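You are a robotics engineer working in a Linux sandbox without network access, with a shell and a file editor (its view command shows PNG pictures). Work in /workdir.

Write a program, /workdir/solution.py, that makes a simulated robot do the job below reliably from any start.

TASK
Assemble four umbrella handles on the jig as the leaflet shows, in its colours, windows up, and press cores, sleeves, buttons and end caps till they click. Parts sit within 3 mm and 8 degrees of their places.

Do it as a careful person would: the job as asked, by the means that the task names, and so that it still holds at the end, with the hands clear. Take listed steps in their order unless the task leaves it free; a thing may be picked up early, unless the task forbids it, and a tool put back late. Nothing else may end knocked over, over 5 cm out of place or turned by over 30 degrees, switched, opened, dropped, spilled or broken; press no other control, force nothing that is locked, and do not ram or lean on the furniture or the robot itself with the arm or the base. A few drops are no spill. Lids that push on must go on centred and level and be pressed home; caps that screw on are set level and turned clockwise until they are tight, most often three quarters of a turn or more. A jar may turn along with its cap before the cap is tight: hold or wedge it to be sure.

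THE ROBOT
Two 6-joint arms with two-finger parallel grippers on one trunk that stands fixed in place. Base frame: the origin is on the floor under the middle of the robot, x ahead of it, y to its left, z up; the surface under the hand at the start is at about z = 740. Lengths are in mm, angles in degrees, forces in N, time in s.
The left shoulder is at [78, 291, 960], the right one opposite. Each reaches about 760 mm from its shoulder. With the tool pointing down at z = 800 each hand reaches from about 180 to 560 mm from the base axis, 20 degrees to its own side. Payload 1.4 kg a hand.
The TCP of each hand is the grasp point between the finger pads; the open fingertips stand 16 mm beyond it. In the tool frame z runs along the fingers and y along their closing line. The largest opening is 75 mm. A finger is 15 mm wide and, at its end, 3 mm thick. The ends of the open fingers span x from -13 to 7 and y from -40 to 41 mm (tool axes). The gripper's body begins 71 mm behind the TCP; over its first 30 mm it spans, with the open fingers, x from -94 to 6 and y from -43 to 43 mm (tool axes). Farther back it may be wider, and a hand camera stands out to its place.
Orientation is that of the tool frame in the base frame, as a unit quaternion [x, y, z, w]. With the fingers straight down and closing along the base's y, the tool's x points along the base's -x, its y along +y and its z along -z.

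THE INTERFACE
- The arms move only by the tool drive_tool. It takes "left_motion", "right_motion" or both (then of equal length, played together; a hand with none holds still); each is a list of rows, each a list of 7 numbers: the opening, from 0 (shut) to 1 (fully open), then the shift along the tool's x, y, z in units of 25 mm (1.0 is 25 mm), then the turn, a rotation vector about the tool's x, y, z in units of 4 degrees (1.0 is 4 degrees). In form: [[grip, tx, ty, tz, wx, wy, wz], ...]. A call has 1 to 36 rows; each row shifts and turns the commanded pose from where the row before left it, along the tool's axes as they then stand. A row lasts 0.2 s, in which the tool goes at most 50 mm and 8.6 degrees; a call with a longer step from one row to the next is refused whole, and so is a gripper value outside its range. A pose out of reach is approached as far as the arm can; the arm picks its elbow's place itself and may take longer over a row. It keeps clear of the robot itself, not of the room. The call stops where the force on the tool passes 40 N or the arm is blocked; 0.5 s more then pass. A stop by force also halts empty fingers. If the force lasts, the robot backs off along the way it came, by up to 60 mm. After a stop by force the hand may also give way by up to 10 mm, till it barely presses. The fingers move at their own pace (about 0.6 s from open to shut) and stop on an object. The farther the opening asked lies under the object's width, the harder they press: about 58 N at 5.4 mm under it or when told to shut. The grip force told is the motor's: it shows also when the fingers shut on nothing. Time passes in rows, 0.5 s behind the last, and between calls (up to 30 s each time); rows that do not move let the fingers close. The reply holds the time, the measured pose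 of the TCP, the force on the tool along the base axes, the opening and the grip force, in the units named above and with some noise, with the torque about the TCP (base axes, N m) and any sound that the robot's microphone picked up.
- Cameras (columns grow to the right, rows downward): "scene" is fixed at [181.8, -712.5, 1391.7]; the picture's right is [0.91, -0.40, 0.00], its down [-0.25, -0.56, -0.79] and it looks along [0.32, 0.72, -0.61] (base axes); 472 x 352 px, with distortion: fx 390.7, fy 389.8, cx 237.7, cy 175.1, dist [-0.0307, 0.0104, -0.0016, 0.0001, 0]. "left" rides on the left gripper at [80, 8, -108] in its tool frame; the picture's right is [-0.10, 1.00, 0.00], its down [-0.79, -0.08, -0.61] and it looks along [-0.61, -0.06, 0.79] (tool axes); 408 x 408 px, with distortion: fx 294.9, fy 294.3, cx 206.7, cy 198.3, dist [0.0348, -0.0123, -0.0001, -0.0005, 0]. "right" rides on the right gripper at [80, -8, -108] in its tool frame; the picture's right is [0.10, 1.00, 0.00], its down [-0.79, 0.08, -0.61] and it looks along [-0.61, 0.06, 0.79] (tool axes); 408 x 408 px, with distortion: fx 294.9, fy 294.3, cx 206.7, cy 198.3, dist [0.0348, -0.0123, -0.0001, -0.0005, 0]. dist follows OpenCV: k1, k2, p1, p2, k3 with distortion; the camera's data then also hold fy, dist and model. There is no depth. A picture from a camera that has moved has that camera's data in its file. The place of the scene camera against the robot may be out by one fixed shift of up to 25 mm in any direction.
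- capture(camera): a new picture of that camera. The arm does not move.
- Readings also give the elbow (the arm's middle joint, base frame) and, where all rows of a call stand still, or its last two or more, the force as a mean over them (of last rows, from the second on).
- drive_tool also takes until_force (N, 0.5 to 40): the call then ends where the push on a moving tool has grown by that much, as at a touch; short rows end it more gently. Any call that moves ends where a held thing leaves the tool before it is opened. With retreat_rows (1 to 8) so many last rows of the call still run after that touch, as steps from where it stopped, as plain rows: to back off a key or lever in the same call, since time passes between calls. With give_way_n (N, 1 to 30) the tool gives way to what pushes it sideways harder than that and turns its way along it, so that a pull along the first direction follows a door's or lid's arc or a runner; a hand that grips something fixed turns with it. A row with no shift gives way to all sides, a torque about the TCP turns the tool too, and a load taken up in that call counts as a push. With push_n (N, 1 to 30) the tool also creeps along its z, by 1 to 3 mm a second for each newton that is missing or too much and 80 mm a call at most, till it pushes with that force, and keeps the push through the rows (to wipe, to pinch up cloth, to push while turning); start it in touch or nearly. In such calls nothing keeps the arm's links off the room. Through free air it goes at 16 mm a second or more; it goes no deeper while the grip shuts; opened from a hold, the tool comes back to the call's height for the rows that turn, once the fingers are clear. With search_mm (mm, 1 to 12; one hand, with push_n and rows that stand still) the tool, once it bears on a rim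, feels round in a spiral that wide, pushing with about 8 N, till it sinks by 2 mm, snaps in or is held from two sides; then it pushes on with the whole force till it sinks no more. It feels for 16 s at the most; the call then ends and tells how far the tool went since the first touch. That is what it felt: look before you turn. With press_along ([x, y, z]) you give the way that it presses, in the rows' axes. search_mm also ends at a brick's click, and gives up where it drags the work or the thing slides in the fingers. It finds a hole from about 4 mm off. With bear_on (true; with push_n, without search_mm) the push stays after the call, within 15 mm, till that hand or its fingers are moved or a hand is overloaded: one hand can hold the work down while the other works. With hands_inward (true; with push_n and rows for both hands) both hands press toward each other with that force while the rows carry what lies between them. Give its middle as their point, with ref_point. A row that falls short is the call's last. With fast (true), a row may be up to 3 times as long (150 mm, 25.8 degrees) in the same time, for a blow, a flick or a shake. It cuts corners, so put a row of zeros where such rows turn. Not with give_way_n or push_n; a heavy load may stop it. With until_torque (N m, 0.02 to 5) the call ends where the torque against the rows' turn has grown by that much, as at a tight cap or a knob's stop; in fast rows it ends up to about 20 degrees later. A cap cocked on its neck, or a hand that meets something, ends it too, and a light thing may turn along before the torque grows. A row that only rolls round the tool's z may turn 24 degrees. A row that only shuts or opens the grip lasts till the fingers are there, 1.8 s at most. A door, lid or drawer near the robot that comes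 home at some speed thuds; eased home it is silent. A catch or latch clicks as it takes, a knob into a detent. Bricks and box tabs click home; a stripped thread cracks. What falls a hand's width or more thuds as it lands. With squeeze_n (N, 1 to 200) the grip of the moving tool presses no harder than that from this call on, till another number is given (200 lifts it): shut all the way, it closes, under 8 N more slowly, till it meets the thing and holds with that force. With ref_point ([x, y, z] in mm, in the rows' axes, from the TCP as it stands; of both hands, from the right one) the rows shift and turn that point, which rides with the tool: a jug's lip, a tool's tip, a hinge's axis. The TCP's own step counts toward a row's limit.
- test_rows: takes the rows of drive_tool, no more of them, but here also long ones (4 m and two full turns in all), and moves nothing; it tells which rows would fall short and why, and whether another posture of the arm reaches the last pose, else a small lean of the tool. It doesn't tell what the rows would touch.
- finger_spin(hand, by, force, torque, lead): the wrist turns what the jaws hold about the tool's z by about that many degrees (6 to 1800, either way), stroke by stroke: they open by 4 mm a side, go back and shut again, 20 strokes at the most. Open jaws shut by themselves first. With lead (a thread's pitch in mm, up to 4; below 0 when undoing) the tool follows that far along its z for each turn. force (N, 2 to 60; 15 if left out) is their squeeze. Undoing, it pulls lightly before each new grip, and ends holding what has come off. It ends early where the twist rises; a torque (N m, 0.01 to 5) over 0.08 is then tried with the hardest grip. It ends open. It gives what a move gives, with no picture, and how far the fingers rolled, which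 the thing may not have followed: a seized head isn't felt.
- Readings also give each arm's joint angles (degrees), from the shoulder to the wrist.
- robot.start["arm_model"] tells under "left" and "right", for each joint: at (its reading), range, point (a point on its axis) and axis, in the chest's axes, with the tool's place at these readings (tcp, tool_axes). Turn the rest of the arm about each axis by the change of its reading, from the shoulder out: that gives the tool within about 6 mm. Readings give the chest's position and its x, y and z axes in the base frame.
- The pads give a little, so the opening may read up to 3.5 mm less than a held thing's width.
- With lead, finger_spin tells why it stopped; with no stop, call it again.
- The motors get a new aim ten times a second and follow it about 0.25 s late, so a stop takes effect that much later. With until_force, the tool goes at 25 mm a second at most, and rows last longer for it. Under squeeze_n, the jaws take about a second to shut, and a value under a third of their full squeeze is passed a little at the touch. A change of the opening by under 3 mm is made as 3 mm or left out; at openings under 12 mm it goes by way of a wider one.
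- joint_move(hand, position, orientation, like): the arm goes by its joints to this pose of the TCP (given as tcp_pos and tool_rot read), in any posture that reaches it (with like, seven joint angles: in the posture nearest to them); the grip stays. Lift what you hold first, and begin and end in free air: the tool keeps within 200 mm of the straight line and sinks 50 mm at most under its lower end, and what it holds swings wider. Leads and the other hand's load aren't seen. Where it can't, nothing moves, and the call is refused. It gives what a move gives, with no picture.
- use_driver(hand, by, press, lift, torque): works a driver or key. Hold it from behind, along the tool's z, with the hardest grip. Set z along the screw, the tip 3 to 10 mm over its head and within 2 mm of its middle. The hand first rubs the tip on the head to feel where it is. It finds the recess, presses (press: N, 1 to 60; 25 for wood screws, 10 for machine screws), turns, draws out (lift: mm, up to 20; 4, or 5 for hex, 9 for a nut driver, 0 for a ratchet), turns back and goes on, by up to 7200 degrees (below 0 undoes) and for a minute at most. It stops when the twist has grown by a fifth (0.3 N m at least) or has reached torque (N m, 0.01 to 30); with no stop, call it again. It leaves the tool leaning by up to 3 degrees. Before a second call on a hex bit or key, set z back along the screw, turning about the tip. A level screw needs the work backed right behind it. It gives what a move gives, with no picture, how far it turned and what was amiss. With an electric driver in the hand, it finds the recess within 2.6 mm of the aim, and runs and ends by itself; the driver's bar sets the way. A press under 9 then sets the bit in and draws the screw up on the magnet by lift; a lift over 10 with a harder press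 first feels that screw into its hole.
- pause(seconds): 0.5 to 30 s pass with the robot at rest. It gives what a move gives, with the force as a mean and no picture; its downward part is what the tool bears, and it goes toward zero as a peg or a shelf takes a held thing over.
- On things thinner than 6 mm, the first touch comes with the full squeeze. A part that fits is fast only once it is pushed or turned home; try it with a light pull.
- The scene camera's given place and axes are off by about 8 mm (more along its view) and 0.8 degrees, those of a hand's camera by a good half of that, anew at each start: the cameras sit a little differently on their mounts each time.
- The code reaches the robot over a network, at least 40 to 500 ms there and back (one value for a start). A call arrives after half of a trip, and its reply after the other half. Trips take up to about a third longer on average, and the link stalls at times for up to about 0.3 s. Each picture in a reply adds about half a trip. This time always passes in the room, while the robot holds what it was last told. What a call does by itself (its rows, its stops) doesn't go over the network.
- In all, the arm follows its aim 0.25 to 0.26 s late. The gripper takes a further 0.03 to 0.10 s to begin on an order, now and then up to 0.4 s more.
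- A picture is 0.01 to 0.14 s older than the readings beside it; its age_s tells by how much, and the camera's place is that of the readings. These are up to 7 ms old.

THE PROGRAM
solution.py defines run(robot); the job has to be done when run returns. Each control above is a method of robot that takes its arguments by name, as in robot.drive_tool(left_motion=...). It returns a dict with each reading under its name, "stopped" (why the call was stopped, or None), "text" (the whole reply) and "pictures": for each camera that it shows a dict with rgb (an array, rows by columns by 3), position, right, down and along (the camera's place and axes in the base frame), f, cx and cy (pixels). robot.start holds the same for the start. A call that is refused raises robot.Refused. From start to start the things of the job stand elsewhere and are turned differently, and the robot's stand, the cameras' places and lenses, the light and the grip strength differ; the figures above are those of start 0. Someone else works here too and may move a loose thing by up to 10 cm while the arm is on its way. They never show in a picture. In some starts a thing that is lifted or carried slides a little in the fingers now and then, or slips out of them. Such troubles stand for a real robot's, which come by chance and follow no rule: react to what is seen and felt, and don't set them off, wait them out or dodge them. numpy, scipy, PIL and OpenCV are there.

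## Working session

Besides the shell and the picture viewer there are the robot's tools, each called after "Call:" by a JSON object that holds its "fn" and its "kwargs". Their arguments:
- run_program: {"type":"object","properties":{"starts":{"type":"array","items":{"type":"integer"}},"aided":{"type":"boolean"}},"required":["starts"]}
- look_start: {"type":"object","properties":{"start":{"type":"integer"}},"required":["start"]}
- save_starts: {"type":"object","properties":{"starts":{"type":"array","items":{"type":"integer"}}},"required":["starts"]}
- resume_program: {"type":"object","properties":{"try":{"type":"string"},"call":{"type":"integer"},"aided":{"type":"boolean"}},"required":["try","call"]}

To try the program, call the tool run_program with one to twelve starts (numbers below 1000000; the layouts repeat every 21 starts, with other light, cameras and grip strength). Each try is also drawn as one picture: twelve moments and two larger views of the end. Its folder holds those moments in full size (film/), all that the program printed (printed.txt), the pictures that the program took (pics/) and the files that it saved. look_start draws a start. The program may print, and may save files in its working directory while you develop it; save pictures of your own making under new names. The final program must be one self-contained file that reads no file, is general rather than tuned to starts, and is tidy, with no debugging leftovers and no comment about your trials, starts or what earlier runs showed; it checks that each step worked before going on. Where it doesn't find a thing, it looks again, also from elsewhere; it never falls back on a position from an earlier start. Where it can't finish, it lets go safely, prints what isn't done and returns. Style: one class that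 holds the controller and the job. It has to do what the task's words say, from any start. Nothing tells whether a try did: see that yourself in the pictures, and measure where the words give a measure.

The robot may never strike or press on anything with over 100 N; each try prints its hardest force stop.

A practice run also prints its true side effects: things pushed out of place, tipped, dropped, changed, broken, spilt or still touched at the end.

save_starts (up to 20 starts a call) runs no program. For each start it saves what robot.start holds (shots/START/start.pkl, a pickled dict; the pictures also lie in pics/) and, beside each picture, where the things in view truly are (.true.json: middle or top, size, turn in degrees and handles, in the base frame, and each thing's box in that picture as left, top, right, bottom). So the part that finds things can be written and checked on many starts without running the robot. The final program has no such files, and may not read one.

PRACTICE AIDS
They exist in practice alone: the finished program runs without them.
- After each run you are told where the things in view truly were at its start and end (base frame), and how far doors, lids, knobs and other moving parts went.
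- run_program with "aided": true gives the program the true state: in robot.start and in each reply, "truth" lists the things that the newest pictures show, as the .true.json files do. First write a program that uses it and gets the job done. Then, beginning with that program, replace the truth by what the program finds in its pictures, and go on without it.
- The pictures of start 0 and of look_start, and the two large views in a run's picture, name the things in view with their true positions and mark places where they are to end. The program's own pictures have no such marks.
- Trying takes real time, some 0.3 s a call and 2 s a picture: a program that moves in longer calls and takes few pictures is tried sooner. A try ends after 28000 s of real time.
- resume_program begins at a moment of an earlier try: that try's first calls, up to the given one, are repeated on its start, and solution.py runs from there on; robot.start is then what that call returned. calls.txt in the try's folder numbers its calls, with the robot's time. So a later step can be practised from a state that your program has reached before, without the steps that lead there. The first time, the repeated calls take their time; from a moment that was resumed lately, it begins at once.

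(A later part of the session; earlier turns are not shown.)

```bash
cd /workdir && wc -l src/*.py dev/*.py && cat src/a_geom.py src/b_vision.py
```

```text
   117 src/a_geom.py
   266 src/b_vision.py
   169 src/c_models.py
   284 src/d_job.py
   139 src/e_move.py
    64 src/f_plan.py
   148 src/g_handle.py
    50 dev/armcal.py
    62 dev/cal2.py
    58 dev/cal3.py
    48 dev/dv.py
    98 dev/ex.py
    38 dev/exp.py
    48 dev/fing.py
    23 dev/jigfit.py
    37 dev/kin.py
     7 dev/lg.py
    39 dev/mock.py
    33 dev/models.py
  1187 dev/prog.py
    36 dev/replay.py
    20 dev/show.py
   158 dev/vis.py
    20 dev/vis0.py
  3149 total
"""Assembles four umbrella handles on the jig: cores, catches, sleeves, buttons, end caps.

Lengths are in mm and angles in degrees.  A pose is a 4 x 4 matrix.  The frame of the jig and of
every part has x along the pegs toward the jig's wall and z up, as the part sits when assembled.
"""
from itertools import product
from types import SimpleNamespace as Record

import cv2
import numpy as np
from numpy.linalg import inv, norm
from scipy.spatial import ConvexHull
from scipy.spatial.transform import Rotation

# ---------------------------------------------------------------------------------- poses


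def frame(rotation=None, position=(0, 0, 0)):
    pose = np.eye(4)
    pose[:3, 3] = position
    if rotation is not None:
        pose[:3, :3] = rotation
    return pose


def twist(vector):
    """The pose for a shift (three numbers) and a rotation vector (three more)."""
    return frame(cv2.Rodrigues(np.radians(np.array(vector[3:], float)))[0], vector[:3])


def untwist(pose):
    return np.r_[pose[:3, 3], Rotation.from_matrix(pose[:3, :3]).as_rotvec(degrees=True)]


def shift(x=0., y=0., z=0.):
    return frame(position=(x, y, z))


def turn(axis, angle):
    return twist(np.r_[0, 0, 0, np.eye(3)['xyz'.index(axis)] * angle])


def apply(pose, points):
    """Points under a pose, or under each of a stack of poses."""
    moved = np.asarray(points, float) @ np.swapaxes(pose[..., :3, :3], -1, -2)
    return moved + (pose[:3, 3] if pose.ndim == 2 else pose[..., None, :3, 3])


def unit(vectors):
    return vectors / (norm(vectors, axis=-1, keepdims=True) + 1e-12)


def skew(v):
    return np.array([[0, -v[2], v[1]], [v[2], 0, -v[0]], [-v[1], v[0], 0]])


def adjoint(pose):
    """Takes a small twist about the axes of `pose` to the same twist in its parent frame."""
    rotation = pose[:3, :3]
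    return np.block([[rotation, np.radians(skew(pose[:3, 3]) @ rotation)], [np.zeros((3, 3)), rotation]])


def spread(shifts, turns):
    """The covariance of a twist with these standard deviations."""
    return np.diag(np.r_[np.broadcast_to(shifts, 3), np.broadcast_to(turns, 3)].astype(float) ** 2)


# ---------------------------------------------------------------------------------- arms

MIRROR = {'right': np.ones((4, 4)), 'left': np.outer([1, -1, 1, 1], [1, -1, 1, 1])}
AXES = np.array([[0, 0, 1], [0, 1, 0], [0, 1, 0], [0, 1, 0], [1, 0, 0], [0, 1, 0]], float)
PIVOTS = np.array([[60, -300, 960], [80, -300, 960], [80, -300, 1224], [20, -300, 1469],
                   [20, -300, 1543], [20, -300, 1543]], float)
TOOL_AT_ZERO = frame([[1, 0, 0], [0, 0, 1], [0, -1, 0]], (64, -133.7, 1543))
LOWEST_JOINTS = np.array([-70, -60, 36, -84, 20, -113])
HIGHEST_JOINTS = np.array([100, 110, 168, 84, 160, 113])
DOWN = turn('y', 180)


def forward(hand, joints):
    """The tool's pose, and its twist (in its own axes) for a degree of each joint."""
    pose, axes, pivots = np.eye(4), [], []
    for axis, pivot, angle in zip(AXES, PIVOTS, joints):
        axes.append(pose[:3, :3] @ axis)
        pivots.append(apply(pose, pivot))
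        rotation = cv2.Rodrigues(axis * np.radians(angle))[0]
        pose = pose @ frame(rotation, pivot - rotation @ pivot)
    pose = pose @ TOOL_AT_ZERO
    shifts = np.radians(np.cross(axes, pose[:3, 3] - pivots)) @ pose[:3, :3]
    signs = MIRROR[hand][0, :3]
    jacobian = np.c_[shifts * signs, np.array(axes) @ pose[:3, :3] * signs * signs[1]].T
    return pose * MIRROR[hand], jacobian


def inverse(hand, poses):
    """The joint angles for tool poses, and how many degrees they stay inside their limits."""
    poses = poses * MIRROR[hand]
    x, y, z, tip = (poses[..., :3, i] for i in range(4))
    wrist = tip - 44 * x - 166.3 * z - PIVOTS[0]
    heading = np.arctan2(wrist[..., 1], wrist[..., 0])
    across = np.stack([-np.sin(heading), np.cos(heading), 0 * heading], -1)
    slope = np.arctan2(np.cos(heading) * z[..., 0] + np.sin(heading) * z[..., 1], z[..., 2])
    slope = (slope + np.pi / 2) % (2 * np.pi) - np.pi / 2
    out = np.hypot(wrist[..., 0], wrist[..., 1]) - 20 - 74 * np.sin(slope)
    up = wrist[..., 2] - 74 * np.cos(slope)
    upper, fore, kink = 264, np.hypot(60, 245), np.arctan2(60, 245)
    stretch = (out ** 2 + up ** 2 - upper ** 2 - fore ** 2) / (2 * upper * fore)
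    bend = np.arccos(np.clip(stretch, -1, .96))
    shoulder = np.arctan2(out, up) - np.arctan2(fore * np.sin(bend), upper + fore * np.cos(bend))
    joints = np.degrees(np.stack([
        heading, shoulder, bend + kink, slope - shoulder - bend - kink,
        np.arccos(np.clip((across * z).sum(-1), -1, 1)),
        np.arctan2((across * x).sum(-1), (across * y).sum(-1))], -1))
    room = np.minimum(joints - LOWEST_JOINTS, HIGHEST_JOINTS - joints).min(-1)
    return joints, room - 60 * np.maximum(stretch - .96, 0)


# ---------------------------------------------------------------------------------- shapes
# A shape holds sample points of its edges (place, direction, radius, weight; a radius makes the
# point an outline of a round face) and the convex solids that it hides things with.


def line(start, end, step=2.5, weight=1., radius=0.):
    start, end = np.array(start, float), np.array(end, float)
    length = norm(end - start)
    count = max(1, int(length / step + .5))
    trim = min(.7, length / 4)
    along = trim + (np.arange(count)[:, None] + .5) / count * (length - 2 * trim)
    rest = np.tile(np.r_[(end - start) / length, radius, weight], (count, 1))
    return np.c_[start + along * (end - start) / length, rest]


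def path(corners, **options):
    return np.vstack([line(a, b, **options) for a, b in zip(corners, corners[1:])])


def rectangle(x0, x1, y0, y1, z, **options):
    return path([(x0, y0, z), (x1, y0, z), (x1, y1, z), (x0, y1, z), (x0, y0, z)], **options)


def arc(x, radius, y=0., z=0., start=0., end=360., count=36, weight=1.):
    """Points of a circle round a line along x; angles count from z toward y."""
    angle = np.radians(start + (np.arange(count) + .5) / count * (end - start))
    sin, cos, one = np.sin(angle), np.cos(angle), np.ones(count)
    return np.c_[x * one, y + radius * sin, z + radius * cos, 0 * one, cos, -sin, 0 * one, weight * one]


def flanks(start, end, radius, **options):
    return np.vstack([line(start, end, radius=side * radius, **options) for side in (-1, 1)])


def block(x0, x1, y0, y1, z0, z1):
    return np.array(list(product((x0, x1), (y0, y1), (z0, z1))), float)


def block_edges(x0, x1, y0, y1, z0, z1, **options):
    posts = [line((x, y, z0), (x, y, z1), **options) for x in (x0, x1) for y in (y0, y1)]
    return np.vstack(posts + [rectangle(x0, x1, y0, y1, z, **options) for z in (z0, z1)])


def drum(x0, x1, radius, y=0.):
    return np.vstack([arc(x, radius, y, count=16)[:, :3] for x in (x0, x1)])


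def shape(edges, solids):
    planes = np.tile([0., 0, 0, -99], (len(solids), 20, 1))
    for row, solid in zip(planes, solids):
        faces = np.unique(np.round(ConvexHull(solid).equations, 3) + 0., axis=0)
        row[:len(faces)] = faces
    return Record(edges=np.vstack(edges), planes=planes, solids=solids)


def combine(placed):
    """One shape from (pose, shape) pairs."""
    edges = [np.c_[apply(pose, s.edges[:, :3]), s.edges[:, 3:6] @ pose[:3, :3].T, s.edges[:, 6:]]
             for pose, s in placed]
    return Record(edges=np.vstack(edges), planes=np.vstack([s.planes @ inv(pose) for pose, s in placed]),
                  solids=[apply(pose, solid) for pose, s in placed for solid in s.solids])


# ---------------------------------------------------------------------------------- pictures


def project(lens, points):
    depth = np.maximum(points[..., 2], 1.)
    x, y = points[..., 0] / depth, points[..., 1] / depth
    k1, k2, p1, p2 = lens['dist'][:4]
    r2 = np.minimum(x * x + y * y, 2.)
    gain = 1 + r2 * (k1 + r2 * k2)
    return np.stack([lens['cx'] + lens['f'] * (x * gain + 2 * p1 * x * y + p2 * (r2 + 2 * x * x)),
                     lens['cy'] + lens['fy'] * (y * gain + 2 * p2 * x * y + p1 * (r2 + 2 * y * y))], -1)


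def rays(lens, pixels):
    matrix = np.array([[lens['f'], 0, lens['cx']], [0, lens['fy'], lens['cy']], [0, 0, 1]])
    flat = cv2.undistortPoints(np.array(pixels, float).reshape(-1, 1, 2), matrix, np.array(lens['dist'], float))
    return np.c_[flat[:, 0], np.ones(len(flat))]


def sample(image, pixels, method=cv2.INTER_LINEAR):
    return cv2.remap(image, pixels.astype(np.float32), None, method, borderMode=cv2.BORDER_REPLICATE)


def prepare(picture, table):
    """A picture in which the table is mid grey; `table` is its tone as the camera gives it.

    A tone holds the logarithms of green, of red over green and of green over blue.
    """
    rgb = picture['rgb'].astype(np.float32)
    rgb *= 170 / max(np.percentile(rgb[::4, ::4, 1], 85), 30)
    logs = np.log(cv2.GaussianBlur(rgb, (0, 0), .7) + 10)
    tone = cv2.transform(logs, np.float32([[0, 1, 0], [1, -1, 0], [0, 1, -1]])) - np.float32(table)
    rgb *= np.exp(np.float32([-1.07 * table[1], 0, 1.07 * table[2]]))
    return Record(lens=picture, rgb=rgb, tone=tone, blockers=np.zeros((0, 20, 4)))


def sharpen(view, light=1., colour=1.):
    """The view ready for edge work, with these weights on brightness and on colour."""
    mix = np.float32([[.3, .5, .2], [1.1, -1.1, 0], [.5, .5, -1]]) * np.float32([[light], [colour], [colour]])
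    image = cv2.GaussianBlur(cv2.transform(view.rgb, mix), (0, 0), .6)
    dx, dy = (cv2.Sobel(image, -1, *order, scale=.125) for order in ((1, 0), (0, 1)))
    xx, xy, yy = (cv2.transform(a, np.ones((1, 3), np.float32)) for a in (dx * dx, dx * dy, dy * dy))
    size = np.sqrt(xx + yy)
    gain = 1 / ((size + 1e-3) * (size + 4))
    fine = cv2.resize(image, None, fx=2, fy=2, interpolation=cv2.INTER_CUBIC)
    return Record(**{**vars(view), 'fine': fine, 'slant': cv2.merge([(xx - yy) * gain, 2 * xy * gain])})


def hidden(points, planes, margin):
    """Which points the solids hide from the camera; both are in the camera's frame."""
    slope = (points @ planes[..., :3].reshape(-1, 3).T).reshape(len(points), *planes.shape[:2]).astype(np.float32)
    cross = (margin - planes[..., 3]).astype(np.float32) / np.where(np.abs(slope) < 1e-6, np.float32(1e-6), slope)
    enter = np.where(slope < -1e-6, cross, 0).max(2)
    leave = np.where(slope >= -1e-6, cross, 1).min(2)
    return (np.maximum(enter, 0) < np.minimum(leave, 1)).any(1)


def visible(view, pose, model, blockers=None):
    """The model's edge points that the camera can see, with their numbers."""
    edges = model.edges.copy()
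    sight = edges[:, :3] - inv(pose)[:3, 3]
    sight -= edges[:, 3:6] * (sight * edges[:, 3:6]).sum(1, keepdims=True)
    lean = np.clip(edges[:, 6:7] / norm(sight, axis=1, keepdims=True), -1, 1)
    edges[:, :3] += edges[:, 6:7] * (np.sqrt(1 - lean ** 2) * unit(np.cross(edges[:, 3:6], sight)) - lean * unit(sight))
    points = apply(pose, edges[:, :3])
    pixels = project(view.lens, points)
    seen = (points[:, 2] > 20) & (pixels > 3).all(1) & (pixels < np.array(view.rgb.shape[1::-1]) - 4).all(1)
    for planes, margin in ((view.blockers, 1.2), (blockers, .6), (model.planes @ inv(pose), -.25)):
        if planes is not None and len(planes) and seen.any():
            seen[seen] = ~hidden(points[seen], planes, margin)
    return edges[seen], np.flatnonzero(seen)


def outline(view, pose, edges):
    """The pixels of edge points, their normals, and how far a twist of the pose moves them."""
    points = apply(pose, edges[:, :3])
    pixels = project(view.lens, points)
    tangent = unit(project(view.lens, points + .2 * edges[:, 3:6] @ pose[:3, :3].T) - pixels)
    normal = np.c_[-tangent[:, 1], tangent[:, 0]]
    depth = points[:, 2:]
    pull = np.c_[normal, -(normal * points[:, :2]).sum(1, keepdims=True) / depth] @ pose[:3, :3]
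    pull *= view.lens['f'] / depth
    return pixels, normal, np.c_[pull, np.radians(np.cross(edges[:, :3], pull))]


def match(view, pixels, normal, width):
    """The offset of the likeliest picture edge along each normal, and how distinct it is."""
    steps = np.arange(-2.5 * width - 1.5, 2.5 * width + 1.6, .5)
    places = 2 * (pixels[:, None] + steps[:, None] * normal[:, None]) + .5
    tangent = normal[:, None, ::-1] * [1, -1]
    profile = sum(sample(view.fine, places + side * tangent) for side in (-2.4, 0, 2.4)) / 3
    strength = norm(profile[:, 2:] - profile[:, :-2], axis=2)
    before, middle, after = strength[:, :-2], strength[:, 1:-1], strength[:, 2:]
    score = (middle >= before) * (middle > after) * (middle > 1.8) * np.sqrt(middle)
    score = score * np.exp(-.5 * (steps[2:-2] / width) ** 2)
    best = np.arange(len(pixels)), score.argmax(1)
    a, b, c = before[best], middle[best], after[best]
    offset = steps[2:-2][best[1]] + .25 * (a - c) / np.minimum(a - 2 * b + c, -1e-6)
    found = score[best] > 0
    return np.where(found, offset, 0), found * b * b / (b * b + 20)


def best_slide(view, pixels, normal, weight, reach):
    """The shift in the picture, up to `reach` pixels, that lays the points best on its edges."""
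    steps = np.linspace(-reach, reach, 2 * int(reach / 1.3) + 3)
    slides = np.stack(np.meshgrid(steps, steps), -1).reshape(-1, 2)
    keep = slice(None, None, 1 + len(pixels) // 150)
    slant = sample(view.slant, pixels[keep, None] + slides)
    nx, ny = normal[keep, :1], normal[keep, 1:]
    score = weight[keep] @ np.maximum(slant[..., 0] * (nx * nx - ny * ny) + slant[..., 1] * 2 * nx * ny, 0)
    return slides[np.argmax(score * np.exp(-.15 * (slides ** 2).sum(1) / reach ** 2))]


def fit(view, model, guess, covariance, blockers=None, reach=0., widths=(3, 2, 1.4, 1, 1), start=None):
    """Fits a model's edges to a picture.  Poses are in the camera's frame.

    Gives the pose, the information that the picture adds on it, the share of the edges that
    agree with the picture, and their number.
    """
    prior, pose = inv(covariance), guess if start is None else start
    for index, width in enumerate(widths):
        if index in (0, 2, len(widths) - 1):
            edges = visible(view, pose, model, blockers)[0]
        if len(edges) < 8:
            return Record(pose=guess, information=np.zeros((6, 6)), quality=0., support=0.)
        pixels, normal, jacobian = outline(view, pose, edges)
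        slide = best_slide(view, pixels, normal, edges[:, 7], reach) if reach and not index else np.zeros(2)
        offset, distinct = match(view, pixels + slide, normal, width)
        error, residual, pull = offset + normal @ slide, offset, untwist(inv(pose) @ guess)
        for _ in range(3):
            weight = edges[:, 7] * distinct / (1 + (2 * residual / width) ** 2) / (.7 * width) ** 2
            information = jacobian.T @ (jacobian * weight[:, None])
            step = np.linalg.solve(information + prior, jacobian.T @ (weight * error) + prior @ pull)
            residual = error - jacobian @ step
        pose = pose @ twist(step)
    slant = sample(view.slant, (pixels + (error - residual)[:, None] * normal)[None])[0]
    aligned = (slant[:, 0] * (normal[:, 0] ** 2 - normal[:, 1] ** 2) + 2 * slant[:, 1] * normal.prod(1)) / (norm(slant, axis=1) + .1)
    support = float(edges[:, 7] @ (distinct * np.clip(aligned / .7, 0, 1) * np.exp(-.5 * (residual / .7) ** 2)))
    return Record(pose=pose, information=information, quality=support / edges[:, 7].sum(), support=support)


def pin(view, guess, covariance, points, pixels):
    """The likeliest pose near the guess that puts these points of a model on these pixels."""
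    pose, prior = guess, inv(covariance)
    for _ in range(3):
        now = project(view.lens, apply(pose, points))
        jacobian = np.stack([(project(view.lens, apply(pose @ twist(step), points)) - now).ravel() / .01
                             for step in .01 * np.eye(6)], 1)
        pull = jacobian.T @ (pixels - now).ravel() + prior @ untwist(inv(pose) @ guess)
        pose = pose @ twist(np.linalg.solve(jacobian.T @ jacobian + prior, pull))
    return pose


def cover(view, solids, grow=0):
    """The mask of the pixels that convex solids cover; their corners are in the camera's frame."""
    mask = np.zeros(view.rgb.shape[:2], np.uint8)
    for solid in solids:
        if solid[:, 2].min() > 5:
            cv2.fillConvexPoly(mask, cv2.convexHull(np.round(8 * project(view.lens, solid)).astype(np.int32)), 1, shift=3)
    return cv2.dilate(mask, np.ones((2 * grow + 1,) * 2, np.uint8)) > 0


def silhouette(view, pose, model, window):
    """The mask of a model in a window (left, top, size) of a picture."""
    mask = np.zeros((window[2], window[2]), np.uint8)
    corners = np.round(8 * (project(view.lens, apply(pose, np.vstack(model.solids))) - window[:2])).astype(np.int32)
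    for solid in np.split(corners, np.cumsum([len(solid) for solid in model.solids])[:-1]):
        cv2.fillConvexPoly(mask, cv2.convexHull(solid), 1, shift=3)
    return mask > 0


def on_level(view, pixels, height):
    """Where the rays of these pixels meet a level plane; rays that don't are carried far off."""
    directions = rays(view.lens, pixels) @ view.pose[:3, :3].T
    return view.pose[:3, 3] + directions * (height - view.pose[2, 3]) / np.minimum(directions[:, 2:], -.02)


def blobs(view, mask, height):
    """The patches of a mask, each with its place on a level plane and its area in mm2 across the view."""
    count, labels, stats, centres = cv2.connectedComponentsWithStats(mask.astype(np.uint8), connectivity=4)
    found = []
    for index in np.flatnonzero(stats[1:, 4] >= 6) + 1:
        place = on_level(view, centres[index], height)[0]
        offset = apply(inv(view.pose), place)
        area = stats[index, 4] * offset[2] ** 3 / norm(offset) / view.lens['f'] ** 2
        found.append(Record(pixel=centres[index], place=place, area=area, mask=labels == index))
    return found


def painted(tone, colour):
    """Which pixels show a colour; their tone is taken against the table's."""
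    light, red, yellow = np.moveaxis(tone, -1, 0)
    return {'red': (red > .55) & (yellow < .3) & (light < -.45),
            'yellow': (yellow > .55) & (red < .3) & (light > -.9),
            'blue': (yellow < -.42) & (red < -.12),
            'pink': (red > .16) & (red < .6) & (yellow < -.13) & (light > -.9),
            'teal': (red < -.36) & (yellow > -.42),
            'black': (light < -.62) & (np.abs(red + .05) < .13) & (yellow < -.02) & (yellow > -.38),
            'white': (light > -.55) & (np.abs(red + .05) < .09) & (yellow < -.09) & (yellow > -.38),
            'beige': (yellow > .09) & (yellow < .55) & (red > .02) & (red < .03 + .55 * yellow) & (light > -.9),
            'wood': (red > .085) & (red < .35) & (yellow > .02) & (yellow < .5)}[colour]
```

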